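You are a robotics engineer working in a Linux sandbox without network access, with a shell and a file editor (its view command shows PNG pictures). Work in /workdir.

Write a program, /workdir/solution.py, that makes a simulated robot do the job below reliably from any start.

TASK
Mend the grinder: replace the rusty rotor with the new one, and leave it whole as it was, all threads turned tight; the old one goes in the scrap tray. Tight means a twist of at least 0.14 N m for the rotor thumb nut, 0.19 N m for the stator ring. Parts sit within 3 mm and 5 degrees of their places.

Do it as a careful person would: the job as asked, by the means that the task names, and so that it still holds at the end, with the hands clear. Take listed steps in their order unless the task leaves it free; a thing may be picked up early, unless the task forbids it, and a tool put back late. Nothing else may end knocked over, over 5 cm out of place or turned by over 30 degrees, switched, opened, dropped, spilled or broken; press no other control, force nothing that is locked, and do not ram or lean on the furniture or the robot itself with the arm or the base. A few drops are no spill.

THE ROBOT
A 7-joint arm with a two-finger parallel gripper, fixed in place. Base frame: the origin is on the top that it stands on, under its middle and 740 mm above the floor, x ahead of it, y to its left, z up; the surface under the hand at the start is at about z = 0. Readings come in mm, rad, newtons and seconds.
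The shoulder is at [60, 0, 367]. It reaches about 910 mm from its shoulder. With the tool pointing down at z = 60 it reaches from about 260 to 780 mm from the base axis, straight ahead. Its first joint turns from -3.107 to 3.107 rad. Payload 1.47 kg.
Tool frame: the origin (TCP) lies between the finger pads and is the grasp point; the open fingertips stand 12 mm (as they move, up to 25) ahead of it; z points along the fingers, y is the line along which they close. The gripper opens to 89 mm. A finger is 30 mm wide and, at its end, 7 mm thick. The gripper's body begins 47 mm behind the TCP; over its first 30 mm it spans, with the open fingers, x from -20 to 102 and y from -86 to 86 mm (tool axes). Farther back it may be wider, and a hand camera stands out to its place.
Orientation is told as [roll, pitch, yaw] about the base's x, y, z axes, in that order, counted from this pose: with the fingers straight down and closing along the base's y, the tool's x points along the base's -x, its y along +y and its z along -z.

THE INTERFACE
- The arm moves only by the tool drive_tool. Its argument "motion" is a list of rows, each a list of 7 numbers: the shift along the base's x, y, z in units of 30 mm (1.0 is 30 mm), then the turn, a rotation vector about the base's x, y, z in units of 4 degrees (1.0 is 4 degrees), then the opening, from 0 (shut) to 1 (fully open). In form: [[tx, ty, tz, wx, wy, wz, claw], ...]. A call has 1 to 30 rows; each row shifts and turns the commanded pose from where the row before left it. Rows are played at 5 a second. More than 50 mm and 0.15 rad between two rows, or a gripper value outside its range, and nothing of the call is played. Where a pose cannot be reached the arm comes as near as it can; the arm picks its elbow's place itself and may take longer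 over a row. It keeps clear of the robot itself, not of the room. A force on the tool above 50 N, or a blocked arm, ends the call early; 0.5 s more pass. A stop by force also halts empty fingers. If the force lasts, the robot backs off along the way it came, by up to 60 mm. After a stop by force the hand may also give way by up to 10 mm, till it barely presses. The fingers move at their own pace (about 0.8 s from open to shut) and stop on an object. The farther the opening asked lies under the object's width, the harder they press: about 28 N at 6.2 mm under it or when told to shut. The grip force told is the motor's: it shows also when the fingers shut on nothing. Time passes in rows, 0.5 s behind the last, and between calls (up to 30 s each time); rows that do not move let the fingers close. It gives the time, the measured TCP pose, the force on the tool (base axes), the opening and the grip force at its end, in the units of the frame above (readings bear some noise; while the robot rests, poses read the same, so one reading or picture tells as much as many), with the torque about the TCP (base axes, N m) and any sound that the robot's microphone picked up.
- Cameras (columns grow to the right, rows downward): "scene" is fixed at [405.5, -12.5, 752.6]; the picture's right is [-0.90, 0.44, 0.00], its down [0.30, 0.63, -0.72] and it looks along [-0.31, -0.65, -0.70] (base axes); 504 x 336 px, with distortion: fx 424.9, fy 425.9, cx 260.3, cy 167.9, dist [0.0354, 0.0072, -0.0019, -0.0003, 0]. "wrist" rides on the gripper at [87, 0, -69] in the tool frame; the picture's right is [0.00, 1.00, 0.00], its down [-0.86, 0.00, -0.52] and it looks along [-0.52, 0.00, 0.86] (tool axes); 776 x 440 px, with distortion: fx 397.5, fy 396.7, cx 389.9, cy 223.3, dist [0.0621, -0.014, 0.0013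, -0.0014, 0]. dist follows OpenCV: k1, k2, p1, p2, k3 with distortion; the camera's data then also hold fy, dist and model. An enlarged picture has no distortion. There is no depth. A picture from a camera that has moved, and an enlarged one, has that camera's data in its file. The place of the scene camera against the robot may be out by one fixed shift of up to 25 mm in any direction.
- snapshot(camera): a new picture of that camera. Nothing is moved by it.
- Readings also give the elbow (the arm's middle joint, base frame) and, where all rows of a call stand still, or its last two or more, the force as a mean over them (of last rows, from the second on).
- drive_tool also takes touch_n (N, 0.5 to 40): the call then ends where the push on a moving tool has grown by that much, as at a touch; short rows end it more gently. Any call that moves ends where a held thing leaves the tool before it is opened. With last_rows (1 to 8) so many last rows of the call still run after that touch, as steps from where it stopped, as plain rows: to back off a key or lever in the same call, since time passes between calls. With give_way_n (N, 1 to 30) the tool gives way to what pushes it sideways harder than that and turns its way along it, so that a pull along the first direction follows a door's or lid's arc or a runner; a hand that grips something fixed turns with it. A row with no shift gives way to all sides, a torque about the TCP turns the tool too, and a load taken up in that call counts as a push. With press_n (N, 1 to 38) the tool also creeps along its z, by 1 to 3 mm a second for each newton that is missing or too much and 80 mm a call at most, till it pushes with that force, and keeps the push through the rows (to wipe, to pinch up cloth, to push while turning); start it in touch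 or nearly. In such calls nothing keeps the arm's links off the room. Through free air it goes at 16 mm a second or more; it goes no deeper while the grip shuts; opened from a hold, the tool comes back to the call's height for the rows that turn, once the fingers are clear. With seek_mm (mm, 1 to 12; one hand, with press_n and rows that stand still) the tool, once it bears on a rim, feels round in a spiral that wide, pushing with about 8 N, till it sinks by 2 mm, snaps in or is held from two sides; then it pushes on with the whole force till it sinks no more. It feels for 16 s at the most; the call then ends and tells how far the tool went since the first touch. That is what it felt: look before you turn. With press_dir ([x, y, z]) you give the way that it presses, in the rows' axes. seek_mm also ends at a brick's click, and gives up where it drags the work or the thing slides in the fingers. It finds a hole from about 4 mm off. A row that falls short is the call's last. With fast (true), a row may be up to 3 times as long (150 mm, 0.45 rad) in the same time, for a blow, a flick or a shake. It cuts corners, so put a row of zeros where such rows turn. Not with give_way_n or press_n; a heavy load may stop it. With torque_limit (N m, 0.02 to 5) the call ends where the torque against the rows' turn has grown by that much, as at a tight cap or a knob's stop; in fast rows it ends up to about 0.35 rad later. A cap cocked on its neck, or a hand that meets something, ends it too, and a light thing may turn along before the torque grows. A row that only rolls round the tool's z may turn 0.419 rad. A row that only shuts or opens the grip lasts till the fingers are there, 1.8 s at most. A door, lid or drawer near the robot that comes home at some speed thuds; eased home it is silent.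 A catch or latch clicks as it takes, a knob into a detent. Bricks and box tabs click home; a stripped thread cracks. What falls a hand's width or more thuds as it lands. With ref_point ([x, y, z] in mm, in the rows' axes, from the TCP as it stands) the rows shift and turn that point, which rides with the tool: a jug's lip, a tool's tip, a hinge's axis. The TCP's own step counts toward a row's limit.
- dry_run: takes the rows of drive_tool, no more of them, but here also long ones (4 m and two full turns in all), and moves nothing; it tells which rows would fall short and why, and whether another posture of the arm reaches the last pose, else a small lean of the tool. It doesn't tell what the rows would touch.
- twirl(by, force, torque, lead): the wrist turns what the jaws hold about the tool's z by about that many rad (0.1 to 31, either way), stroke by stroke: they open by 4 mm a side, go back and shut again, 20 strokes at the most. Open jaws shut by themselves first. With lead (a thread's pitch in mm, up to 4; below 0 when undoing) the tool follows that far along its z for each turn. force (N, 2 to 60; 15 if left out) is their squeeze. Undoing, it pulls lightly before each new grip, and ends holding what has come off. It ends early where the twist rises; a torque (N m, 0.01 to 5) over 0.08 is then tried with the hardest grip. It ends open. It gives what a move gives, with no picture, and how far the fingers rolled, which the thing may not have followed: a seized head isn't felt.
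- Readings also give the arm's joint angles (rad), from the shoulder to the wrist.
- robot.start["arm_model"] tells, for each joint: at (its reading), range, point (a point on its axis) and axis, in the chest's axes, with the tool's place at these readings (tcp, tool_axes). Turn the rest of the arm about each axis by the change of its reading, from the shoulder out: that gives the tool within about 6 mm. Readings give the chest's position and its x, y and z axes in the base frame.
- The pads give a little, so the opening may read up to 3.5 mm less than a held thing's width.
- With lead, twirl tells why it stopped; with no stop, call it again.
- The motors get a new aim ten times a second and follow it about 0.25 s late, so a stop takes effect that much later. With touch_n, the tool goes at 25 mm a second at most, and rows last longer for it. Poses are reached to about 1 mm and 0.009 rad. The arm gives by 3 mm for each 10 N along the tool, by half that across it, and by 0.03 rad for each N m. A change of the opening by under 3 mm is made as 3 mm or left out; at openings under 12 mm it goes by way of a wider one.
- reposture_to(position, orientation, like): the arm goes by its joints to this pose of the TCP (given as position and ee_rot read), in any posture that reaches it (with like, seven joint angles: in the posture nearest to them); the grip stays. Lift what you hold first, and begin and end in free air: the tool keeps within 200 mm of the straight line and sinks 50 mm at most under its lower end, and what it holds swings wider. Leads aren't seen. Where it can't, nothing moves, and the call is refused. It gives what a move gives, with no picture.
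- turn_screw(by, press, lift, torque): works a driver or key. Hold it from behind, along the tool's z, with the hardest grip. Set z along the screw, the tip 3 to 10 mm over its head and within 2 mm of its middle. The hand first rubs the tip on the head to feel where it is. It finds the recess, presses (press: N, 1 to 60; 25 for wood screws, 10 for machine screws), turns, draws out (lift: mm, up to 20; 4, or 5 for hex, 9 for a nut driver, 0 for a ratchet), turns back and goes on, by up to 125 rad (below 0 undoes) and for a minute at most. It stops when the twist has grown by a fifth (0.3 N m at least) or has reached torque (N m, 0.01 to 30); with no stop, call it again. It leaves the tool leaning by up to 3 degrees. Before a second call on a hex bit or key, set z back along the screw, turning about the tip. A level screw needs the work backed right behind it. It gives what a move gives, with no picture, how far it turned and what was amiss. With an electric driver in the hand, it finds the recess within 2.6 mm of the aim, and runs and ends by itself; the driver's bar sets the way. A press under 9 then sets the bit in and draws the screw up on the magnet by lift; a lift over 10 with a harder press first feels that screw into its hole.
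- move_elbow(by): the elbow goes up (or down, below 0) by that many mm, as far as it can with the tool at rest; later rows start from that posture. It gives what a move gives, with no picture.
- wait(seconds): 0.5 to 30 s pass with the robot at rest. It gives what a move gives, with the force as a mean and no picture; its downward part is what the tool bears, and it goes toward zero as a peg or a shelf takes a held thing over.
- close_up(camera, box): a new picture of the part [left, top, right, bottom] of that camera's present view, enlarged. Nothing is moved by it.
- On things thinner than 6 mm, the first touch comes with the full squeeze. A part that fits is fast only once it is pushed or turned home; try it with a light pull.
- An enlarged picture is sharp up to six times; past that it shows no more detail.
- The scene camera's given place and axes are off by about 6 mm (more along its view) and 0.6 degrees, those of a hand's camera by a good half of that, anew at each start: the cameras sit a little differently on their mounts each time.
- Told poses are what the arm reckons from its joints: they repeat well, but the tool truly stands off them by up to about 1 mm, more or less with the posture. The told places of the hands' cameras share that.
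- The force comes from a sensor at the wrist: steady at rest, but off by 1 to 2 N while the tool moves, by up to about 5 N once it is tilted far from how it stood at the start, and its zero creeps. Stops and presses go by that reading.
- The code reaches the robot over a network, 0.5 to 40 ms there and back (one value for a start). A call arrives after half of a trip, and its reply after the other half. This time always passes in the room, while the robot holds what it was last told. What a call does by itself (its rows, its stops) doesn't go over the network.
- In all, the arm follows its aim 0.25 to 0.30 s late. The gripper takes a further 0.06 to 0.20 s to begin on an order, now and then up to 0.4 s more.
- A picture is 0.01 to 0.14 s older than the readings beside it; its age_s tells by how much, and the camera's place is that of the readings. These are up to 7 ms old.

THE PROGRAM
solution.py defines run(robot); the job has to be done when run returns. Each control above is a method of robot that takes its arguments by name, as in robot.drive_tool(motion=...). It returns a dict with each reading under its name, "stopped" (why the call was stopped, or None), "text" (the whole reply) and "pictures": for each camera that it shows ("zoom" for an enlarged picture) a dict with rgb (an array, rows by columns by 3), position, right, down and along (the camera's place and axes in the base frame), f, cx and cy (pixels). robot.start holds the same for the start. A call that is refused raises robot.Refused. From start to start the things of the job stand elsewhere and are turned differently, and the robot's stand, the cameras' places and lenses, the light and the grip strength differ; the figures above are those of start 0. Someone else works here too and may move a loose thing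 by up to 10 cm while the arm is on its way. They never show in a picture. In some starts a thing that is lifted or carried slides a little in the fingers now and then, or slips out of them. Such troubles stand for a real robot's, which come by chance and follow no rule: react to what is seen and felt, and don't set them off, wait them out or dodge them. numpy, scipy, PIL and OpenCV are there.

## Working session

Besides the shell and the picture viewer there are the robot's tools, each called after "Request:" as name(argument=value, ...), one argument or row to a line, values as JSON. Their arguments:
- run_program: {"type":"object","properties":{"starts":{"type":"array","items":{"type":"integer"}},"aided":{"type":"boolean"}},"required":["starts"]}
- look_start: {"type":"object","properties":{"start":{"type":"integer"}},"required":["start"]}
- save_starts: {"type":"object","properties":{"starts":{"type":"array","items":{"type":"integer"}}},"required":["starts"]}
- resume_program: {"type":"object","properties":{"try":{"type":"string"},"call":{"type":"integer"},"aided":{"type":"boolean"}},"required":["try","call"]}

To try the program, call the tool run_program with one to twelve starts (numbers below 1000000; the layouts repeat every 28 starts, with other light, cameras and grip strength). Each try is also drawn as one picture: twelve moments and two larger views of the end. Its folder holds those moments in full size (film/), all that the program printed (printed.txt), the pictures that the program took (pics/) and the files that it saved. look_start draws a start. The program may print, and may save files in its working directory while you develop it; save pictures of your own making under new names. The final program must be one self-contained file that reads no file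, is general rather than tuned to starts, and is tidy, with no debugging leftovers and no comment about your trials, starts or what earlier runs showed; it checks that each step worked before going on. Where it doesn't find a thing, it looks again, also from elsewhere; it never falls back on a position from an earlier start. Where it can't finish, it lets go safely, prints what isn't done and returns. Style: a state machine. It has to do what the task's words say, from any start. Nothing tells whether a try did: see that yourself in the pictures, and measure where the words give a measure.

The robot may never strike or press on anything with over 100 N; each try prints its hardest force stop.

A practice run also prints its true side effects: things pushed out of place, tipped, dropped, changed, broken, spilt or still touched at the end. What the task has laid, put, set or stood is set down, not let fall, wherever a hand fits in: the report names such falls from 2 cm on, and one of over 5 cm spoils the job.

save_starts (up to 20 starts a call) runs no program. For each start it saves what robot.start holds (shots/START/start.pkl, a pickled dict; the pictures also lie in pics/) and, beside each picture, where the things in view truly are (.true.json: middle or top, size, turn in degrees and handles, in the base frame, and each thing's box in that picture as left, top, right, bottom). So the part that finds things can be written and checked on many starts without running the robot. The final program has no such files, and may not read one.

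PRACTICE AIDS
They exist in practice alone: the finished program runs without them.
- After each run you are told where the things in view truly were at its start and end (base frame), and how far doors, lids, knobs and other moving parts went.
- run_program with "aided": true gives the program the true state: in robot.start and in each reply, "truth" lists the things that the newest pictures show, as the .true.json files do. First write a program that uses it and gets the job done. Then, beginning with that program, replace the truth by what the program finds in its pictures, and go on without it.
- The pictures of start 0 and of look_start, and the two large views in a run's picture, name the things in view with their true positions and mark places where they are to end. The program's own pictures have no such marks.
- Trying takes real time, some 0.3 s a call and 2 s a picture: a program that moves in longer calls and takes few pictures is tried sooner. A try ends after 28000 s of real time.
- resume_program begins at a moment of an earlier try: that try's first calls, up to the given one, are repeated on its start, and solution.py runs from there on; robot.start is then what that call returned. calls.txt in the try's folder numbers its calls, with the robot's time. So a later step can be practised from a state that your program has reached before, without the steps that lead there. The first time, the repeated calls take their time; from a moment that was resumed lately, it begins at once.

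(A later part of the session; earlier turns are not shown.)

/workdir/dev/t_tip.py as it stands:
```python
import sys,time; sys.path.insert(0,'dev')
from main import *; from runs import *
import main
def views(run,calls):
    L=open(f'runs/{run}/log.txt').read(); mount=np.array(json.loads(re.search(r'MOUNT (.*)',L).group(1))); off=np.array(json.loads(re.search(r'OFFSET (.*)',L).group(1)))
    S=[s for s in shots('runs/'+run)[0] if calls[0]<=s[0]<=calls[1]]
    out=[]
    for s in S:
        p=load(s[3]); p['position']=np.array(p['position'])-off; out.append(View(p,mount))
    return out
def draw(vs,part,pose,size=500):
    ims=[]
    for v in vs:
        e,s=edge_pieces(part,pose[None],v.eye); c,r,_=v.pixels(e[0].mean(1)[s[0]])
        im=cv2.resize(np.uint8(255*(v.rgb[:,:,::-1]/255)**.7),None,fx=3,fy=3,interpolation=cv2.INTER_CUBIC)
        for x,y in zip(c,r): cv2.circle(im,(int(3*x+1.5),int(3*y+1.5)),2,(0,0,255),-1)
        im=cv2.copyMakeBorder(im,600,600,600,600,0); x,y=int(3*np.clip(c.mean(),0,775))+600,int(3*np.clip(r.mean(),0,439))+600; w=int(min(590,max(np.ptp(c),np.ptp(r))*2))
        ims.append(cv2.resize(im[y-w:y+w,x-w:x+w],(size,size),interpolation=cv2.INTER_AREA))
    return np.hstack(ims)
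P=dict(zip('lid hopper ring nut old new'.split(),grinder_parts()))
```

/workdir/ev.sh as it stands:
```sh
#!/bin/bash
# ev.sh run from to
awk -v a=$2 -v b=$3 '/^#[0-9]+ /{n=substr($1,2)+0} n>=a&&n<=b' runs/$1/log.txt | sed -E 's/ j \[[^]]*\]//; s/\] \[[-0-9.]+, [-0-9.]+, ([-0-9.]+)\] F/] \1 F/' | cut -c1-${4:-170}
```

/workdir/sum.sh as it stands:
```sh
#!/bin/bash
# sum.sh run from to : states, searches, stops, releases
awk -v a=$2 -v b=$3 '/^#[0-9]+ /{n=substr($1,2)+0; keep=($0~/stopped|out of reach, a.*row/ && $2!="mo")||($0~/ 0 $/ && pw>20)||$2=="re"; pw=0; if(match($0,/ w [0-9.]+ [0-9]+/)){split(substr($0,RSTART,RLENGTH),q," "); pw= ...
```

Request:
run_program(
  starts=[15,16,18,19],
  aided=true,
)

```text
start 15: the program ran to its end; ended at 196 s after 135 calls; force stops 5, the hardest at 56 N; side effects: none; picture: runs/031_start15/film.png
truly, at the start (base frame, mm): new rotor middle [245.0, -277.0, 21.0], turned -130.0 degrees; grinder hopper middle [280.0, -475.0, 134.0], turned 90.0 degrees; hopper lid middle [280.0, -475.0, 165.0], turned 90.0 degrees; stator ring middle [280.0, -475.0, 89.0], turned 90.0 degrees; scrap top [255.0, -745.0, 13.0], turned 90.0 degrees
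truly, at the end (base frame, mm): new rotor middle [245.0, -277.0, 21.0], turned -130.0 degrees; grinder hopper middle [335.0, -607.0, 34.0], turned 80.0 degrees; hopper lid middle [338.0, -701.0, 24.0], turned 49.0 degrees; rotor thumb nut middle [280.0, -475.0, 100.0], turned 90.0 degrees; stator ring middle [280.0, -475.0, 89.0], turned 90.0 degrees; rusty rotor middle [280.0, -475.0, 81.0], turned 90.0 degrees; scrap top [255.0, -745.0, 13.0], turned 90.0 degrees; scrap tray middle [255.0, -745.0, 22.0], turned 90.0 degrees; colloid grinder middle [223.0, -482.0, 56.0], turned 90.0 degrees; grinder kit board middle [235.0, -475.0, 5.0], turned 90.0 degrees
Not finished: a pose is out of reach. Still to do: hopper lid to the board; hopper to the board; stator ring to the board; thumb nut to the board; rusty rotor to the tray; new rotor to the grinder; thumb nut to the grinder; stator ring to the grinder; hopper to the grinder; hopper lid to the grinder
t 196 hopper lid#41:stopped in row 3: the force on the tool passe; hopper lid#44:stopped in row 3: the force on the tool passe; hopper lid#48:stopped in row 3: the arm was blocked; the co; hopper lid#52:sto

start 16: the program ran to its end; ended at 231 s after 143 calls; force stops 0; side effects: none; picture: runs/031_start16/film.png
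truly, at the start (base frame, mm): new rotor middle [323.0, 362.0, 21.0], turned 5.0 degrees; grinder hopper middle [425.0, 330.0, 134.0], turned 180.0 degrees; hopper lid middle [425.0, 330.0, 165.0], turned 180.0 degrees; stator ring middle [425.0, 330.0, 89.0], turned 180.0 degrees; scrap top [695.0, 305.0, 13.0], turned 180.0 degrees; grinder leaflet middle [460.0, -32.0, 133.0], turned -173.0 degrees; colloid grinder middle [432.0, 273.0, 56.0], turned 180.0 degrees; grinder kit board middle [425.0, 285.0, 5.0], turned 180.0 degrees
truly, at the end (base frame, mm): new rotor middle [323.0, 362.0, 21.0], turned 5.0 degrees; grinder hopper middle [530.0, 281.0, 39.0], turned -30.0 degrees; hopper lid middle [562.0, 310.0, 22.0], turned 175.0 degrees; rotor thumb nut middle [425.0, 330.0, 100.0], turned 180.0 degrees; stator ring middle [425.0, 330.0, 89.0], turned 180.0 degrees; scrap top [695.0, 305.0, 13.0], turned 180.0 degrees; colloid grinder middle [432.0, 273.0, 56.0], turned 180.0 degrees
Not finished: the hopper was not found. Still to do: hopper to the board; stator ring to the board; thumb nut to the board; rusty rotor to the tray; new rotor to the grinder; thumb nut to the grinder; stator ring to the grinder; hopper to the grinder; hopper lid to the grinder
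t 231 hopper lid#46:search; hopper#84:search; hopper#142:the hopper was not found

start 18: the program ran to its end; ended at 571 s after 346 calls; force stops 0; side effects: none; picture: runs/031_start18/film.png
truly, at the start (base frame, mm): new rotor middle [238.0, -295.0, 21.0], turned 71.0 degrees; grinder hopper middle [280.0, -475.0, 134.0], turned 90.0 degrees; hopper lid middle [280.0, -475.0, 165.0], turned 90.0 degrees; stator ring middle [280.0, -475.0, 89.0], turned 90.0 degrees; scrap top [255.0, -745.0, 13.0], turned 90.0 degrees; colloid grinder middle [223.0, -482.0, 56.0], turned 90.0 degrees; grinder kit board middle [235.0, -475.0, 5.0], turned 90.0 degrees
truly, at the end (base frame, mm): new rotor middle [239.0, -294.0, 21.0], turned 70.0 degrees; grinder hopper middle [337.0, -322.0, 34.0], turned 94.0 degrees; hopper lid middle [256.0, -611.0, 22.0], turned -107.0 degrees; rotor thumb nut middle [280.0, -475.0, 100.0], turned 90.0 degrees; stator ring middle [189.0, -302.0, 39.0], turned 179.0 degrees; rusty rotor middle [280.0, -475.0, 81.0], turned 90.0 degrees; scrap top [255.0, -745.0, 13.0], turned 90.0 degrees; scrap tray middle [255.0, -745.0, 22.0], turned 90.0 degrees; colloid grinder middle [223.0, -482.0, 56.0], turned 90.0 degrees; grinder kit board middle [235.0, -475.0, 5.0], turned 90.0 degrees
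Not finished: the stator ring does not stay in place. Still to do: stator ring to the board; thumb nut to the board; rusty rotor to the tray; new rotor to the grinder; thumb nut to the grinder; stator ring to the grinder; hopper to the grinder; hopper lid to the grinder
t 571 hopper lid#43:search; hopper#118:search; stator ring#210:search; stator ring#220:search; stator ring#229:search; stator ring#246:search; stator ring#257:search; stator ring#280:search; stator ring#295

start 19: the program ran to its end; ended at 348 s after 190 calls; force stops 0; side effects: none; picture: runs/031_start19/film.png
truly, at the start (base frame, mm): new rotor middle [366.0, 57.0, 21.0], turned 152.0 degrees; grinder hopper middle [534.0, -67.0, 134.0], turned 135.0 degrees; hopper lid middle [534.0, -67.0, 165.0], turned 135.0 degrees; stator ring middle [534.0, -67.0, 89.0], turned 135.0 degrees; scrap top [707.0, -276.0, 13.0], turned 135.0 degrees; colloid grinder middle [499.0, -112.0, 56.0], turned 135.0 degrees; grinder kit board middle [502.0, -99.0, 5.0], turned 135.0 degrees
truly, at the end (base frame, mm): new rotor middle [366.0, 57.0, 21.0], turned 152.0 degrees; grinder hopper middle [603.0, -184.0, 36.0], turned -167.0 degrees; hopper lid middle [639.0, -124.0, 22.0], turned 168.0 degrees; rotor thumb nut middle [534.0, -67.0, 100.0], turned 135.0 degrees; stator ring middle [534.0, -67.0, 89.0], turned 135.0 degrees; scrap top [707.0, -276.0, 13.0], turned 135.0 degrees; colloid grinder middle [499.0, -112.0, 56.0], turned 135.0 degrees
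Not finished: the hopper was not found. Still to do: hopper to the board; stator ring to the board; thumb nut to the board; rusty rotor to the tray; new rotor to the grinder; thumb nut to the grinder; stator ring to the grinder; hopper to the grinder; hopper lid to the grinder
t 348 hopper#82:search; hopper#136:the fingers missed the hopper; hopper#143:search; hopper#189:the hopper was not found
```

```bash
cd /workdir && grep DROP runs/031_*/log.txt | cut -d/ -f2- | sed 's/.log.txt:DROP//'; echo; ./ev.sh 031_start15 33 45 190 | grep -vE "settle|snapshot"
```

```text
031_start15 hopper lid from [-23.  -8.] 172 to [-22.  -8.] 172.0 tilt 0
031_start16 hopper lid from [-78. -30.] 101 to [-187.  -62.] 22.0 tilt 0
031_start16 hopper from [-17.   8.] 132 to [-20.   8.] 144.0 tilt 4
031_start18 hopper lid from [-76. -27.] 172 to [-149.  -57.] 24.0 tilt 142
031_start18 hopper from [-85.  73.] 117 to [-117.   90.] 36.0 tilt 74
031_start18 stator ring from [80. 90.] 117 to [171.  94.] 39.0 tilt 180
031_start19 hopper lid from [-69.  19.] 172 to [-92.  27.] 22.0 tilt 0
031_start19 hopper from [-69.  30.] 132 to [-106.   34.] 36.0 tilt 74

   . measure ((29.70, 9)) [280.26, -474.63, 152.1] -> [280.5, -475.11, 152.25] 
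   . check_hold -> . [0.54, -0.0, 35.86]
== lift [hopper lid]
#34 dr3 t35 [280.2, -474.2, 203.1] 2.011 F [0.0, 0.0, -0.4] Tz 0.0 w 17.9 28 
      ~ hopper lid [280.0, -475.0, 180.0] tilt 0 yaw 90.0 rel [-0.2, -0.8, -23.1]
== park [hopper lid]
   . parking_spot 0.00 -> ([320.11, -595.03, 9.0], -1.16) 
#35 dr3 t37 [288.0, -496.7, 208.6] 2.002 F [-0.1, 0.1, -0.3] Tz 0.0 w 17.9 27 
      ~ hopper lid [288.0, -497.0, 185.0] tilt 0 yaw 90.0 rel [0.0, -0.3, -23.6]
#36 dr1 t38 [288.0, -496.7, 208.6] 2.002 F [-0.18, 0.04, -0.25] Tz 0.01 w 23.5 0 
      ~ hopper lid [288.0, -497.0, 172.0] tilt 0 yaw 89.0 rel [0.0, -0.3, -36.6]
#37 dr4 t39 [288.0, -496.7, 208.5] 2.002 F [-0.17, 0.05, -0.17] Tz 0.0 w 23.5 0 
DROP hopper lid from [-23.  -8.] 172 to [-22.  -8.] 172.0 tilt 0
== after_fault [hopper lid] drop
== recover [hopper lid]
#39 dr1 t40 [288.0, -496.7, 208.5] 2.002 F [-0.17, 0.07, -0.13] Tz 0.0 w 37.5 0 
#40 dr3 t41 [287.7, -496.4, 253.5] 2.002 F [0.1, -0.1, 0.1] Tz 0.0 w 37.5 0 
== locate [hopper lid]
#41 dr3 t42 [289.0, -497.7, 192.7] 2.001 F [-0.5, 0.8, 2.5] Tz 0.0 w 37.5 0 stops so far: 1, the hardest at 50 N | stopped in row 3: the force on the tool passed its limit at 50 N (the readi
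      ~ hopper lid [289.0, -498.0, 172.0] tilt 0 yaw 89.0 rel [0.0, -0.3, -20.7]
== after_fault [hopper lid] stopped in row 3: the force on the tool passed its limit at 50 N (the readings are from after the stop); the commanded pose is now the measured one
== recover [hopper lid]
#42 dr1 t43 [289.0, -497.8, 192.6] 2.001 F [-0.5, 0.8, 2.7] Tz 0.0 w 37.5 0 stops so far: 1, the hardest at 50 N
#43 dr3 t44 [289.2, -497.6, 236.9] 2.002 F [-0.1, -0.1, 0.1] Tz 0.0 w 37.5 0 stops so far: 1, the hardest at 50 N
== locate [hopper lid]
#44 dr3 t46 [295.0, -519.7, 182.7] 2.0 F [-0.4, 1.8, 0.7] Tz 0.0 w 34.7 2 stops so far: 2, the hardest at 56 N | stopped in row 3: the force on the tool passed its limit at 56 N (the reading
      ~ grinder hopper [286.0, -495.0, 147.0] tilt 53 yaw 81.0 rel [-9.0, 24.7, -35.7]
      ~ hopper lid [299.0, -537.0, 159.0] tilt 12 yaw 80.0 rel [4.0, -17.3, -23.7]
== after_fault [hopper lid] stopped in row 3: the force on the tool passed its limit at 56 N (the readings are from after the stop); the commanded pose is now the measured one
== recover [hopper lid]
#45 dr1 t46 [297.3, -521.4, 185.7] 2.002 F [-0.3, 0.1, -0.1] Tz 0.01 w 38.1 0 stops so far: 2, the hardest at 56 N
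      ~ grinder hopper [281.0, -476.0, 134.0] tilt 0 yaw 90.0 rel [-16.3, 45.4, -51.7]
      ~ hopper lid [321.0, -588.0, 24.0] tilt 142 yaw -8.0 rel [23.7, -66.6, -161.7]
```

```bash
cd /workdir && ./sum.sh 031_start16 80 143 120 | head -12; echo; ./sum.sh 031_start19 80 190 130 | head -24; echo; ./ev.sh 031_start18 205 232 200 | grep -E "find |~|=="| sed -E 's/\(\[[0-9., -]*\], (12|250)\) //g'
```

```text
== search [hopper]
   . find_tipped hopper 2887 None (0.38) 6.9s
   . find_tipped hopper 2900 [563.9, 311.08, 34.0, 0.0, 3.14] (0.45) 8.5s
   . find_tipped hopper 45 None (0.37) 1.4s
   . find_tipped hopper 2895 None (0.39) 4.6s
   . find_tipped hopper 3605 None (0.40) 6.7s
   . find_tipped hopper 3426 None (0.27) 3.3s
== give_up [hopper] the hopper was not found

== search [hopper]
   . find_tipped hopper 2901 None (0.42) 7.6s
   . find_tipped hopper 2896 None (0.39) 8.6s
   . find_tipped hopper 2893 None (0.39) 4.8s
   . find_tipped hopper 3600 [581.69, -164.33, 36.09, 5.55, 1.29] (0.46) 6.5s
   . find_tipped hopper 45 [579.89, -163.43, 36.09, 5.52, 1.29] (0.53) 1.3s
== take_tipped [hopper] [579.89, -163.43, 36.09, 5.52, 1.29]
== after_fault [hopper] the fingers missed the hopper
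#137 dr1 [581.2, -162.9, 45.5] [0.002, -0.002, 1.002] j [-0.0, 0.8, -0.3, 1.9, 0.4, 0.6, 1.6] w 70.6 0 
      ~ grinder hopper [598.0, -181.0, 37.0] tilt 62 rel [16.8, -18.1, -8.5]
== search [hopper]
   . find_tipped hopper 2975 None (0.40) 7.4s
   . find_tipped hopper 2896 None (0.40) 7.4s
   . find_tipped hopper 3600 None (0.42) 7.4s
   . find_tipped hopper 2893 None (0.39) 4.8s
   . find_tipped hopper 3412 None (0.28) 3.3s
== give_up [hopper] the hopper was not found

== after_fault [stator ring] drop
== recover [stator ring]
== locate [stator ring]
   . find stator ring ([191.78, -393.43, 9.0], 30) -> None 
== search [stator ring]
   . find stator ring -> None 
   . find stator ring -> [284.43, -469.04, 9.0] 
   . find stator ring -> None 
   . find stator ring -> [222.77, -578.53, 9.0] 
== locate [stator ring]
   . find stator ring ([222.77, -578.53, 9.0], 30) -> None 
== search [stator ring]
   . find stator ring -> None 
   . find stator ring -> [257.12, -627.55, 9.0] 
== locate [stator ring]
   . find stator ring ([257.12, -627.55, 9.0], 30) -> None 
== search [stator ring]
```

```bash
cd /workdir && grep "~ grinder hopper" runs/031_start19/log.txt | tail -4;  grep "~ grinder hopper" runs/031_start16/log.txt | tail -3; python3 - <<'EOF'
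exec(open('/workdir/dev/t_tip.py').read())
h=P['hopper']
a=views('031_start19',(83,96))[:3]; b=views('031_start16',(85,98))[:3]
cv2.imwrite('/tmp/m.png',np.vstack([draw(a,h,np.array([579.89, -163.43, 36.09, 5.52, 1.29]),400),draw(b,h,np.array([530,281,39,0,1.3]),400)]))
EOF
```

```text
      ~ grinder hopper [581.0, -165.0, 36.0] tilt 74 yaw 165.0 rel [24.2, -28.9, -143.5]
      ~ grinder hopper [595.0, -173.0, 37.0] tilt 52 yaw 149.0 rel [14.1, -10.1, -8.5]
      ~ grinder hopper [598.0, -181.0, 37.0] tilt 62 yaw 176.0 rel [16.8, -18.1, -8.5]
      ~ grinder hopper [603.0, -184.0, 36.0] tilt 74 yaw -168.0 rel [22.6, -20.5, -53.0]
      ~ grinder hopper [443.0, 322.0, 158.0] tilt 0 yaw -180.0 rel [-0.4, 0.0, -23.8]
      ~ grinder hopper [445.0, 321.0, 144.0] tilt 4 yaw 179.0 rel [1.7, -1.0, -37.7]
      ~ grinder hopper [530.0, 281.0, 39.0] tilt 169 yaw -30.0 rel [86.7, -41.0, -142.7]
```

View /tmp/m.png

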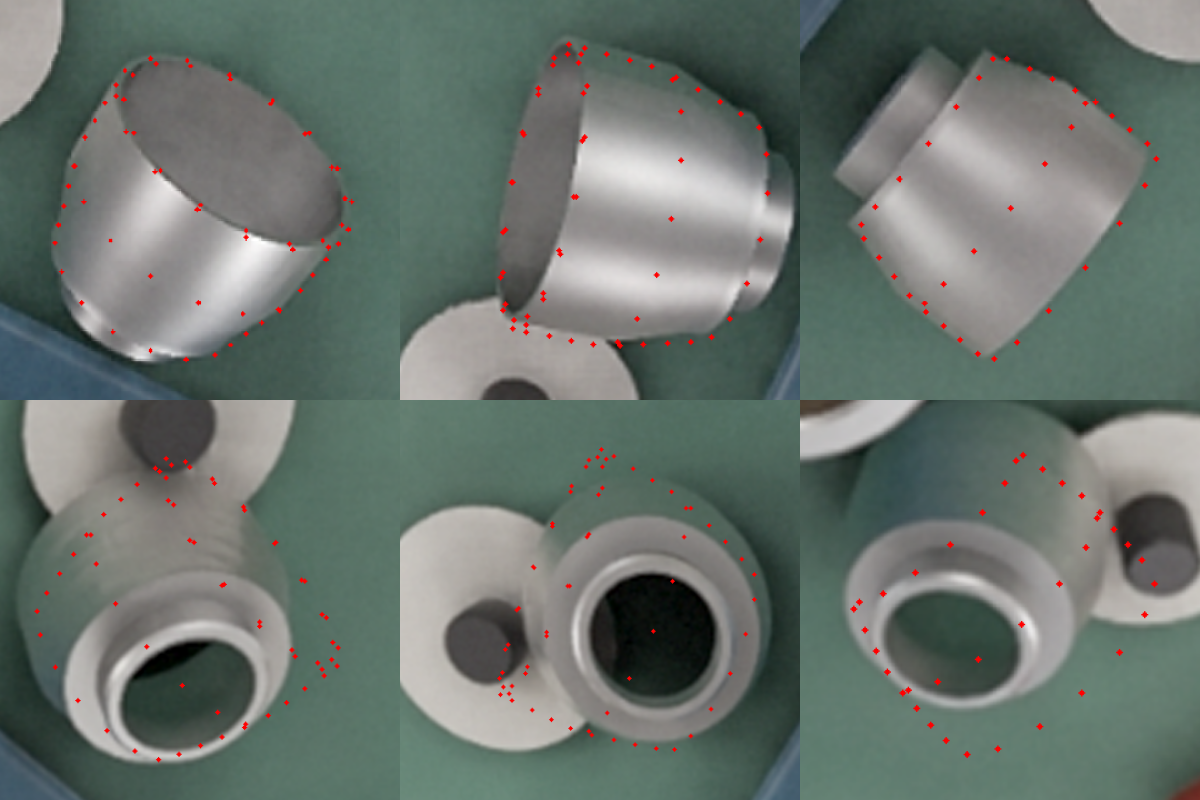

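```bash
cd /workdir && wc -l dev/main.py && sed -n 1,420p dev/main.py
```

```text
1188 dev/main.py
"""Replace the rusty rotor of the colloid grinder and put the grinder together again.

Lengths are in mm and angles in rad, in the robot's base frame unless told otherwise.
The grinder's frame has its origin on the spindle, v towards the motor and u towards the switch.
"""
from contextlib import suppress
from dataclasses import dataclass
from functools import partial

import cv2
import numpy as np
from scipy.ndimage import gaussian_filter
from scipy.optimize import least_squares
from scipy.spatial.transform import Rotation

FULL_OPENING = 88.8
CAMERA = (87.0, 0.0, -69.0)     # the wrist camera's place in the tool frame
FINGER_AHEAD = 25.0         # the fingertips stand this far ahead of the TCP at most
STROKE = 2.0                # the wrist rolls this far to either side
TRIES = 10                  # faults that one step may have
WRIST = (247.0, 76.0)       # the wrist lies this far behind the TCP and beside the tool's axis
ARM_LENGTH = 637.0          # from the shoulder to the wrist, with the elbow still a little bent
NEAREST = 260.0             # least distance of the hand from the shoulder's axis

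TABLE_Z, BOARD_Z, TRAY_Z, PLATE_Z = 0.0, 9.0, 13.0, 22.0
MOTOR_TOP, SPINDLE_TOP, TRAY_TOP = 104.0, 103.0, 35.0
FLANGE_TOP = 58.0
BACK_OF_BOARD = 200.0       # v behind which the leaflet stands

# colours as (least hue, greatest hue, least saturation)
GREEN, BLUE, RED = (120, 180, 0.2), (188, 230, 0.35), (-20, 9, 0.55)
PALE_RED, BRASS, RUST = (-20, 12, 0.3), (28, 65, 0.3), (5, 32, 0.35)


class Fault(Exception):
    """A step did not work; the job can go on once the robot has looked again."""


class OutOfReach(Fault):
    """The arm fell short of a pose."""


class Stuck(Exception):
    """The job cannot be finished."""


@dataclass(eq=False)
class Part:
    """A round part. Heights other than `seat` count from its foot."""
    name: str
    seat: float             # z of the foot in the whole grinder
    grip: float             # height of the TCP when it is held
    width: float            # what the fingers read when it is held
    profile: list           # (radius, height) of its outer rims, from the foot up
    circles: list           # (radius, height) of the edges that show from above
    tilts: tuple            # degrees by which its axis is off the upright when it has fallen over
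    waist: float = 14.0     # height at which it is gripped when it has fallen over
    colour: tuple = None    # of its top face; None for bare steel or white
    pitch: float = 0.0
    thread: float = 0.0     # length of thread in engagement
    twist: float = 0.0      # least twist that counts as tight, N m
    flanks: list = None     # the edges that show while it is held, if they are others
    foot: np.ndarray = None     # where it was seen last
    turned: float = 0.0         # how far it was turned since the start

    def __post_init__(self):
        self.radius, self.height = np.max(self.profile, 0)
        self.opening = self.width + 20


def grinder_parts():
    rotor = dict(seat=69, grip=28, width=39.5, profile=[(5.3, 0), (19.3, 0), (20, 11), (16, 24), (5.3, 24)],
                 circles=[(15.92, 24.4), (5.27, 24.4)], tilts=(90, 107, 180))
    return (Part('hopper lid', seat=152, grip=36, width=18, profile=[(26, 0), (26, 7), (29.7, 7), (29.7, 9), (9, 26)],
                 circles=[(29.7, 9)], tilts=(140, 180), waist=8),
            Part('hopper', seat=109, grip=49, width=58, profile=[(24, 10.4), (29, 31), (29, 50), (27.2, 50)],
                 circles=[(27.15, 50.4), (28.75, 50.4)], tilts=(74, 90, 180), waist=40),
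            Part('stator ring', seat=59, grip=40, width=57,
                 profile=[(28, 0), (28, 15), (29, 21.4), (29, 41.5), (25, 48.3), (25, 60), (18, 60)],
                 circles=[(17.87, 59), (24.9, 59)], tilts=(90, 180), waist=30, pitch=1.5, thread=5, twist=0.19,
                 flanks=[(24.75, 60), (24.9, 48.3), (29, 41.5), (29, 21.4), (28, 15)]),
            Part('thumb nut', seat=93, grip=28, width=23.5, profile=[(4.2, 0), (11.7, 0), (11.7, 14), (4.2, 14)],
                 circles=[(10.88, 14.4), (4.25, 14.4)], tilts=(90,), colour=BRASS, pitch=1.25, thread=8, twist=0.14),
            Part('rusty rotor', colour=RUST, **rotor),
            Part('new rotor', **rotor))


# ---------------------------------------------------------------- geometry

def unit(angle):
    return np.stack([np.cos(angle), np.sin(angle)], -1)


def wrap(angle):
    return (angle + np.pi) % (2 * np.pi) - np.pi


def at(xy, z):
    """The points of the plan xy at the height z."""
    xy = np.asarray(xy, float)[..., :2]
    return np.concatenate([xy, np.full(xy.shape[:-1] + (1,), float(z))], -1)


def apart(a, b):
    """Distance in the plan."""
    return np.linalg.norm(np.asarray(a)[..., :2] - np.asarray(b)[..., :2], axis=-1)


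def grid(middle, cells, step):
    """A square of points in the plan, `cells` steps to each side of its middle."""
    line = np.arange(-cells, cells + 1) * step
    return np.asarray(middle, float)[:2] + np.stack(np.meshgrid(line, line, indexing='ij'), -1)


def attitude(heading, lean):
    """The tool's turn from straight down: camera towards `heading`, fingers leaning that way."""
    return Rotation.from_euler('xyz', [0, lean, heading + np.pi])


def tool_axes(heading, lean):
    return attitude(heading, lean).as_matrix() * [-1, 1, -1]


# ---------------------------------------------------------------- pictures

def edge_field(rgb):
    """Per pixel a complex number: its size (0 to 1) tells of an edge, its angle is twice that of the edge's normal."""
    down, right = np.gradient(cv2.GaussianBlur(np.sqrt(rgb + 8), (0, 0), 1.2), axis=(0, 1))
    return ((down + 1j * right) ** 2).sum(-1) / ((down ** 2 + right ** 2).sum(-1) + 0.05)


class View:
    """A picture and its camera. `mount` corrects the camera's told place and turn, in its own axes."""

    def __init__(self, picture, mount=np.zeros(6)):
        self.picture = picture
        self.rgb = np.asarray(picture['rgb'], np.float32)
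        self.remount(mount)

    def remount(self, mount):
        axes = np.array([self.picture[key] for key in ('right', 'down', 'along')], float).T
        self.eye = np.array(self.picture['position'], float) + axes @ mount[:3]
        self.axes = axes @ Rotation.from_rotvec(mount[3:]).as_matrix()

    def rays(self, points):
        return (points - self.eye) @ self.axes

    def pixels(self, points):
        """The columns and rows at which points show, and which of them lie in the picture."""
        camera, rays = self.picture, self.rays(points)
        x, y = np.moveaxis(np.clip(rays[..., :2] / np.maximum(rays[..., 2:], 1e-3), -1.5, 1.5), -1, 0)
        k1, k2, p1, p2, k3 = camera.get('dist', [0] * 5)
        r2 = x * x + y * y
        gain = 1 + r2 * (k1 + r2 * (k2 + r2 * k3))
        column = camera['cx'] + camera['f'] * (x * gain + 2 * p1 * x * y + p2 * (r2 + 2 * x * x))
        row = camera['cy'] + camera.get('fy', camera['f']) * (y * gain + p1 * (r2 + 2 * y * y) + 2 * p2 * x * y)
        rows, columns = self.rgb.shape[:2]
        return column, row, (column > 1) & (column < columns - 2) & (row > 1) & (row < rows - 2)

    def colours(self, points):
        """The colours at a 2-D array of points, and which of them lie in the picture."""
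        column, row, seen = self.pixels(points)
        rgb = cv2.remap(self.rgb, column.astype(np.float32), row.astype(np.float32), cv2.INTER_CUBIC,
                        borderMode=cv2.BORDER_REPLICATE)
        return np.maximum(rgb, 0), seen

    def shows(self, colour, points):
        """Which of the points have that colour."""
        rgb, seen = self.colours(points)
        hue, saturation, value = np.moveaxis(cv2.cvtColor(rgb, cv2.COLOR_RGB2HSV), -1, 0)
        return seen & ((hue - colour[0]) % 360 < colour[1] - colour[0]) & (saturation > colour[2]) & (value > 15)

    def meet(self, rays, z):
        """Where rays, in the camera's axes, meet the height z."""
        ways = rays @ self.axes.T
        return self.eye + ways * (z - self.eye[2]) / ways[:, 2:]

    def circle_scores(self, near, cells, step, radius, z):
        """For each middle on a grid, how much of a level circle round it runs along edges (0 to 1)."""
        rim = int(radius / step) + 5
        rgb, seen = self.colours(at(grid(near, cells + rim, step), z))
        edges = edge_field(rgb) * seen
        x, y = np.moveaxis(grid((0, 0), rim, step), -1, 0)
        band = np.exp(-0.5 * ((np.hypot(x, y) - radius) / step) ** 2)
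        band, twice = band / band.sum(), 2 * np.arctan2(y, x)
        scores = cv2.filter2D(edges.real, -1, band * np.cos(twice)) + cv2.filter2D(edges.imag, -1, band * np.sin(twice))
        return scores[rim:-rim, rim:-rim]

    def candidates(self, circles, near, reach, least):
        """Feet at the height of `near` and within `reach` of it over which such circles show, best first."""
        step = float(np.clip((self.eye[2] - near[2] - circles[0][1]) / 280, 0.5, 1.2))
        cells = int(reach / step)
        scores = np.mean([self.circle_scores(near, cells, step, r, near[2] + h) for r, h in circles], 0)
        peaks = (scores >= cv2.dilate(scores, np.ones((15, 15)))) & (scores > least)
        return at(grid(near, cells, step)[peaks], near[2])[np.argsort(-scores[peaks])][:6]

    def edge(self, middle, radius, span):
        """Rays to the strongest edge within `span` of a level circle, at 72 places round it."""
        ways = unit(np.arange(72) * np.pi / 36)
        radii = radius + np.arange(-span - 0.5, span + 0.51, 0.1)
        rgb, seen = self.colours(at(middle[:2] + ways[:, None] * radii[:, None], middle[2]))
        slope = np.linalg.norm(np.gradient(cv2.GaussianBlur(rgb, (9, 1), 2.0), axis=1), axis=-1)[:, 4:-4]
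        best = slope.argmax(1)
        clear = (best > 0) & (best < slope.shape[1] - 1) & seen.all(1) & (slope.max(1) > 0.8)
        return self.rays(at(middle[:2] + ways * radii[best + 4, None], middle[2])[clear])

    def fit(self, circles, foot, level=True):
        """The foot that fits the circles' edges best, and for each circle the share of it that agrees.

        With `level` the foot keeps its height; without, the circles' size in the picture tells it.
        """
        def misses(guess):
            z = foot[2] if level else guess[2]
            return [apart(self.meet(rays, z + h), guess) - r for rays, (r, h) in zip(edges, circles)]

        foot = np.array(foot, float)
        for span in (1.0, 0.7):
            edges = [self.edge(foot + [0, 0, h], r, span) for r, h in circles]
            if sum(map(len, edges)) < 12:
                return foot, np.zeros(len(circles))
            foot = least_squares(lambda guess: np.concatenate(misses(guess)), foot, loss='cauchy', f_scale=0.2).x
        return foot, np.array([np.sum(np.abs(miss) < 0.4) / 72 for miss in misses(foot)])

    def resembles(self, part, foot):
        """Whether the top face of a part at that foot has the part's colours."""
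        ways = unit(np.arange(36) * np.pi / 18)[:, None]
        radius, height = part.circles[0]
        face = at(foot[:2] + ways * radius * np.array([[0.6], [0.8]]), foot[2] + height)
        if part.colour:
            return self.shows(part.colour, face).mean() > 0.5
        if part.height > height + 10:
            knob = at(foot[:2] + ways * [[2], [5]], foot[2] + part.height)
            return np.median(self.colours(knob)[0]) < 0.55 * np.median(self.colours(face)[0])
        return part.height > 30 or max(self.shows(c, face).mean() for c in (RUST, BRASS)) < 0.3

    def measure(self, circles, near):
        """The foot of a part that may have slid from `near`, also up or down, or None."""
        fits = [self.fit(circles, foot, level=False) for rise in (0, -3, 3, -6, -10)
                for foot in self.candidates(circles, near + [0, 0, rise], 16, 0.15)[:1]]
        foot, shares = max(fits, key=lambda fit: fit[1].mean(), default=(None, np.zeros(1)))
        return foot if shares.mean() > 0.3 else None

    def find(self, part, *places):
        """The foot of the part, or None. A place is a foot and how far beside it the part may stand."""
        fits = [self.fit(part.circles, foot) for near, reach in places
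                for foot in self.candidates(part.circles, near, reach, 0.4)]
        for foot, shares in sorted(fits, key=lambda fit: -fit[1].mean()):
            if shares.min() > 0.25 and shares.mean() > 0.42 and self.resembles(part, foot):
                return foot
        return None


def largest_patch(mask):
    count, labels, stats, _ = cv2.connectedComponentsWithStats(mask.astype(np.uint8))
    return labels == 1 + stats[1:, cv2.CC_STAT_AREA].argmax() if count > 1 else mask


def filled(mask):
    """The convex hull of a mask."""
    hull = np.zeros(mask.shape, np.uint8)
    if mask.any():
        cv2.fillConvexPoly(hull, cv2.convexHull(cv2.findNonZero(mask.astype(np.uint8))), 1)
    return hull > 0


def spot_grinder(view):
    """Roughly the middle of the blue machine on the green board, or None."""
    plan = grid((0, 0), 250, 4.0)
    green = cv2.morphologyEx(view.shows(GREEN, at(plan, BOARD_Z)).astype(np.uint8), cv2.MORPH_OPEN, np.ones((3, 3)))
    board = filled(largest_patch(cv2.dilate(green, np.ones((9, 9)))))
    blue = largest_patch(view.shows(BLUE, at(plan, MOTOR_TOP / 2)) & board)
    return plan[blue].mean(0) if blue.sum() > 300 else None


def pose_axes(poses):
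    """The way from foot to top for poses, which are rows of a part's middle, its yaw and its tilt."""
    yaw, tilt = poses[..., 3], poses[..., 4:]
    return np.concatenate([unit(yaw) * np.sin(tilt), np.cos(tilt)], -1)


def edge_pieces(part, poses, eye):
    """Short pieces of the part's rims and outline in each pose: both their ends, and which face the eye."""
    r, h = (np.array(part.profile, float) - [0, part.height / 2]).T
    axes, sight = pose_axes(poses), eye - poses[:, :3]
    along = np.sum(sight * axes, -1, keepdims=True)
    distance = np.linalg.norm(sight - along * axes, axis=-1, keepdims=True)
    across = (sight - along * axes) / distance
    # the face between two rims turns away from the eye where the cosine of the angle round the axis is this
    limit = (r[:-1] + np.diff(r) * (along - h[:-1]) / (np.diff(h) + 1e-6)) / distance
    angles = np.arange(16) * np.pi / 8
    ends, facing = [], []
    for k in range(len(r)):
        ends.append(np.broadcast_to(at(1.02 * r[k] * unit(angles[:, None] + [-0.2, 0.2]), h[k]), (len(poses), 16, 2, 3)))
        facing.append(np.cos(angles) > limit[:, max(k - 1, 0):k + 1].min(1, keepdims=True))
    for k in np.flatnonzero(np.diff(h) > 4):
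        ways = unit(np.arccos(np.clip(limit[:, k, None, None], -1, 1)) * [[1], [-1]])
        stops = np.linspace((r[k], h[k]), (r[k + 1], h[k + 1]), int((h[k + 1] - h[k]) / 6) + 2)
        for piece in np.stack([stops[:-1], stops[1:]], 1):
            ends.append(at(ways * piece[:, :1], 0) + piece[:, 1:] * [0, 0, 1])
            facing.append(np.abs(limit[:, [k, k]]) < 1)
    frames = np.stack([across, np.cross(axes, across), axes], 1)
    return poses[:, None, None, :3] + np.concatenate(ends, 1) @ frames[:, None], np.concatenate(facing, 1)


def edge_agreement(views, fields, part, poses):
    """For each pose, how much of the part's edges runs along edges in the views (0 to 1)."""
    agreeing = shown = whole = 0
    for view, field in zip(views, fields):
        ends, facing = edge_pieces(part, poses, view.eye)
        column, row, seen = view.pixels(ends)
        seen = seen.all(-1)
        way = np.diff(row + 1j * column)[..., 0] * facing
        edges = field[tuple(np.rint(line.mean(-1) * seen).astype(int) for line in (row, column))]
        agreeing -= np.sum(seen * np.abs(way) * (edges * np.exp(-2j * np.angle(way))).real, 1)
        shown += np.sum(seen * np.abs(way), 1)
        whole += np.sum(np.abs(way), 1)
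    return agreeing / np.maximum(shown, 0.6 * whole)


def find_tipped(views, part, floor):
    """The pose in which the part lies on one of these points of the floor, or None."""
    fields = [edge_field(view.rgb) for view in views]
    for view, field in zip(views, fields):
        column, row, seen = view.pixels(floor + [0, 0, part.radius])
        busy = gaussian_filter(np.abs(field), part.radius)[(row * seen).astype(int), (column * seen).astype(int)]
        floor = floor[~seen | (busy > 0.12)]
    r, h = (np.array(part.profile) - [0, part.height / 2]).T
    poses = np.array([(*point, yaw, tilt) for tilt in np.radians(part.tilts)
                      for yaw in np.arange(18 if tilt < 3 else 1) * np.pi / 9
                      for point in floor + [0, 0, np.max(r * np.sin(tilt) - h * np.cos(tilt))]])
    if not len(poses):
        return None
    steps = np.array([(x, y, 0, yaw, 0) for x in (-1, 0, 1) for y in (-1, 0, 1) for yaw in (-0.07, 0, 0.07)])
    for blur, keep, step in ((3, 400, 1.7), (2, 100, 1.2), (1, 30, 0.8), (0.7, 10, 0.5), (0.7, 1, 0)):
        blurred = [gaussian_filter(field, blur) for field in fields]
        scores = np.concatenate([edge_agreement(views, blurred, part, some)
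                                 for some in np.array_split(poses, len(poses) // 2000 + 1)])
        poses = (poses[np.argsort(-scores)[:keep], None] + step * steps).reshape(-1, 5)
    SCORE.append(scores.max())
    return poses[0] if scores.max() > 0.45 else None


SCORE = []


def calibrate(views, lid, feet):
    """The wrist camera's mount and the lid's foot that agree best with these views of the lid."""
    def misses(guess):
        parts = [guess[:3] / 3.5, guess[3:6] / 0.007]
        for view, rays in zip(views, edges):
            view.remount(guess[:6])
            parts.append(apart(view.meet(rays, lid.seat + height), guess[6:]) - radius)
        return np.concatenate(parts)

    radius, height = lid.circles[0]
    guess = np.r_[np.zeros(6), np.mean(feet, 0)[:2]]
    for span in (3.0, 1.5, 1.0):
        edges = [view.edge(foot + [0, 0, height], radius, span) for view, foot in zip(views, feet)]
        guess = least_squares(misses, guess, x_scale=[1] * 3 + [0.005] * 3 + [1] * 2, loss='soft_l1').x
        error = np.median(np.abs(misses(guess)[6:]))
        feet = [at(guess[6:], lid.seat)] * len(views)
    return guess[:6], feet[0], error


# ---------------------------------------------------------------- the arm

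class Arm:
    """Drives the tool and keeps track of its commanded pose: aim, heading and lean."""

    def __init__(self, robot):
        self.robot, self.now = robot, robot.start
        self.shoulder = np.add(self.now['chest position'], self.now['arm_model']['point'][1])
        self.opening = min(self.now['grip_width'], FULL_OPENING)
        self.heading = self.bearing(self.position) - self.now['joint angles'][6]
        self.adopt_measured_pose()

    @property
    def position(self):
        return np.array(self.now['position'], float)

    @property
    def roll(self):
        return self.bearing(self.aim) - self.heading

    @property
    def axes(self):
        return Rotation.from_euler('xyz', self.now['ee_rot']).as_matrix() * [-1, 1, -1]

    @property
    def twisted(self):
        """Whether the upper arm or the forearm has turned over, or is about to."""
        return abs(self.now['joint angles'][2]) > 1.5 or abs(self.now['joint angles'][4]) > 1.3 or self.lean > 1

    def adopt_measured_pose(self):
        self.aim, self.turn = self.position, Rotation.from_euler('xyz', self.now['ee_rot'])
        self.heading += wrap(self.now['ee_rot'][2] - np.pi - self.heading)
        self.lean = self.now['ee_rot'][1] if self.now['ee_rot'][1] > 0.03 else 0.0

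    def bearing(self, point):
        return np.arctan2(point[1] - self.shoulder[1], point[0] - self.shoulder[0])

    def reach(self, z, lean=0.0, roll=0.0):
        """How far from the shoulder's axis the TCP gets at that height, with a margin."""
        distances, drop = np.arange(NEAREST, 920), self.shoulder[2] - z
        along = drop * np.cos(lean) + distances * np.sin(lean) * np.cos(roll)
        across = np.sqrt(np.maximum(distances ** 2 + drop ** 2 - along ** 2, 0))
        return distances[np.hypot(along - WRIST[0], across - WRIST[1]) < ARM_LENGTH].max(initial=NEAREST)

    def lean_for(self, point):
        """The least lean with which the TCP reaches the point."""
        distance = apart(point, self.shoulder)
        return next((lean for lean in np.arange(0, 0.7, 0.05) if self.reach(point[2], lean) >= distance), 0.7)

    def within_reach(self, point, heading=0.0, lean=0.0):
        bearing = self.bearing(point)
        distance = np.clip(apart(point, self.shoulder), NEAREST, self.reach(point[2], lean, bearing - heading))
        return at(self.shoulder[:2] + distance * unit(bearing), point[2])

    def play(self, poses, **limits):
        """Goes through (aim, heading, lean) poses. Tells whether one of the given limits stopped it."""
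```

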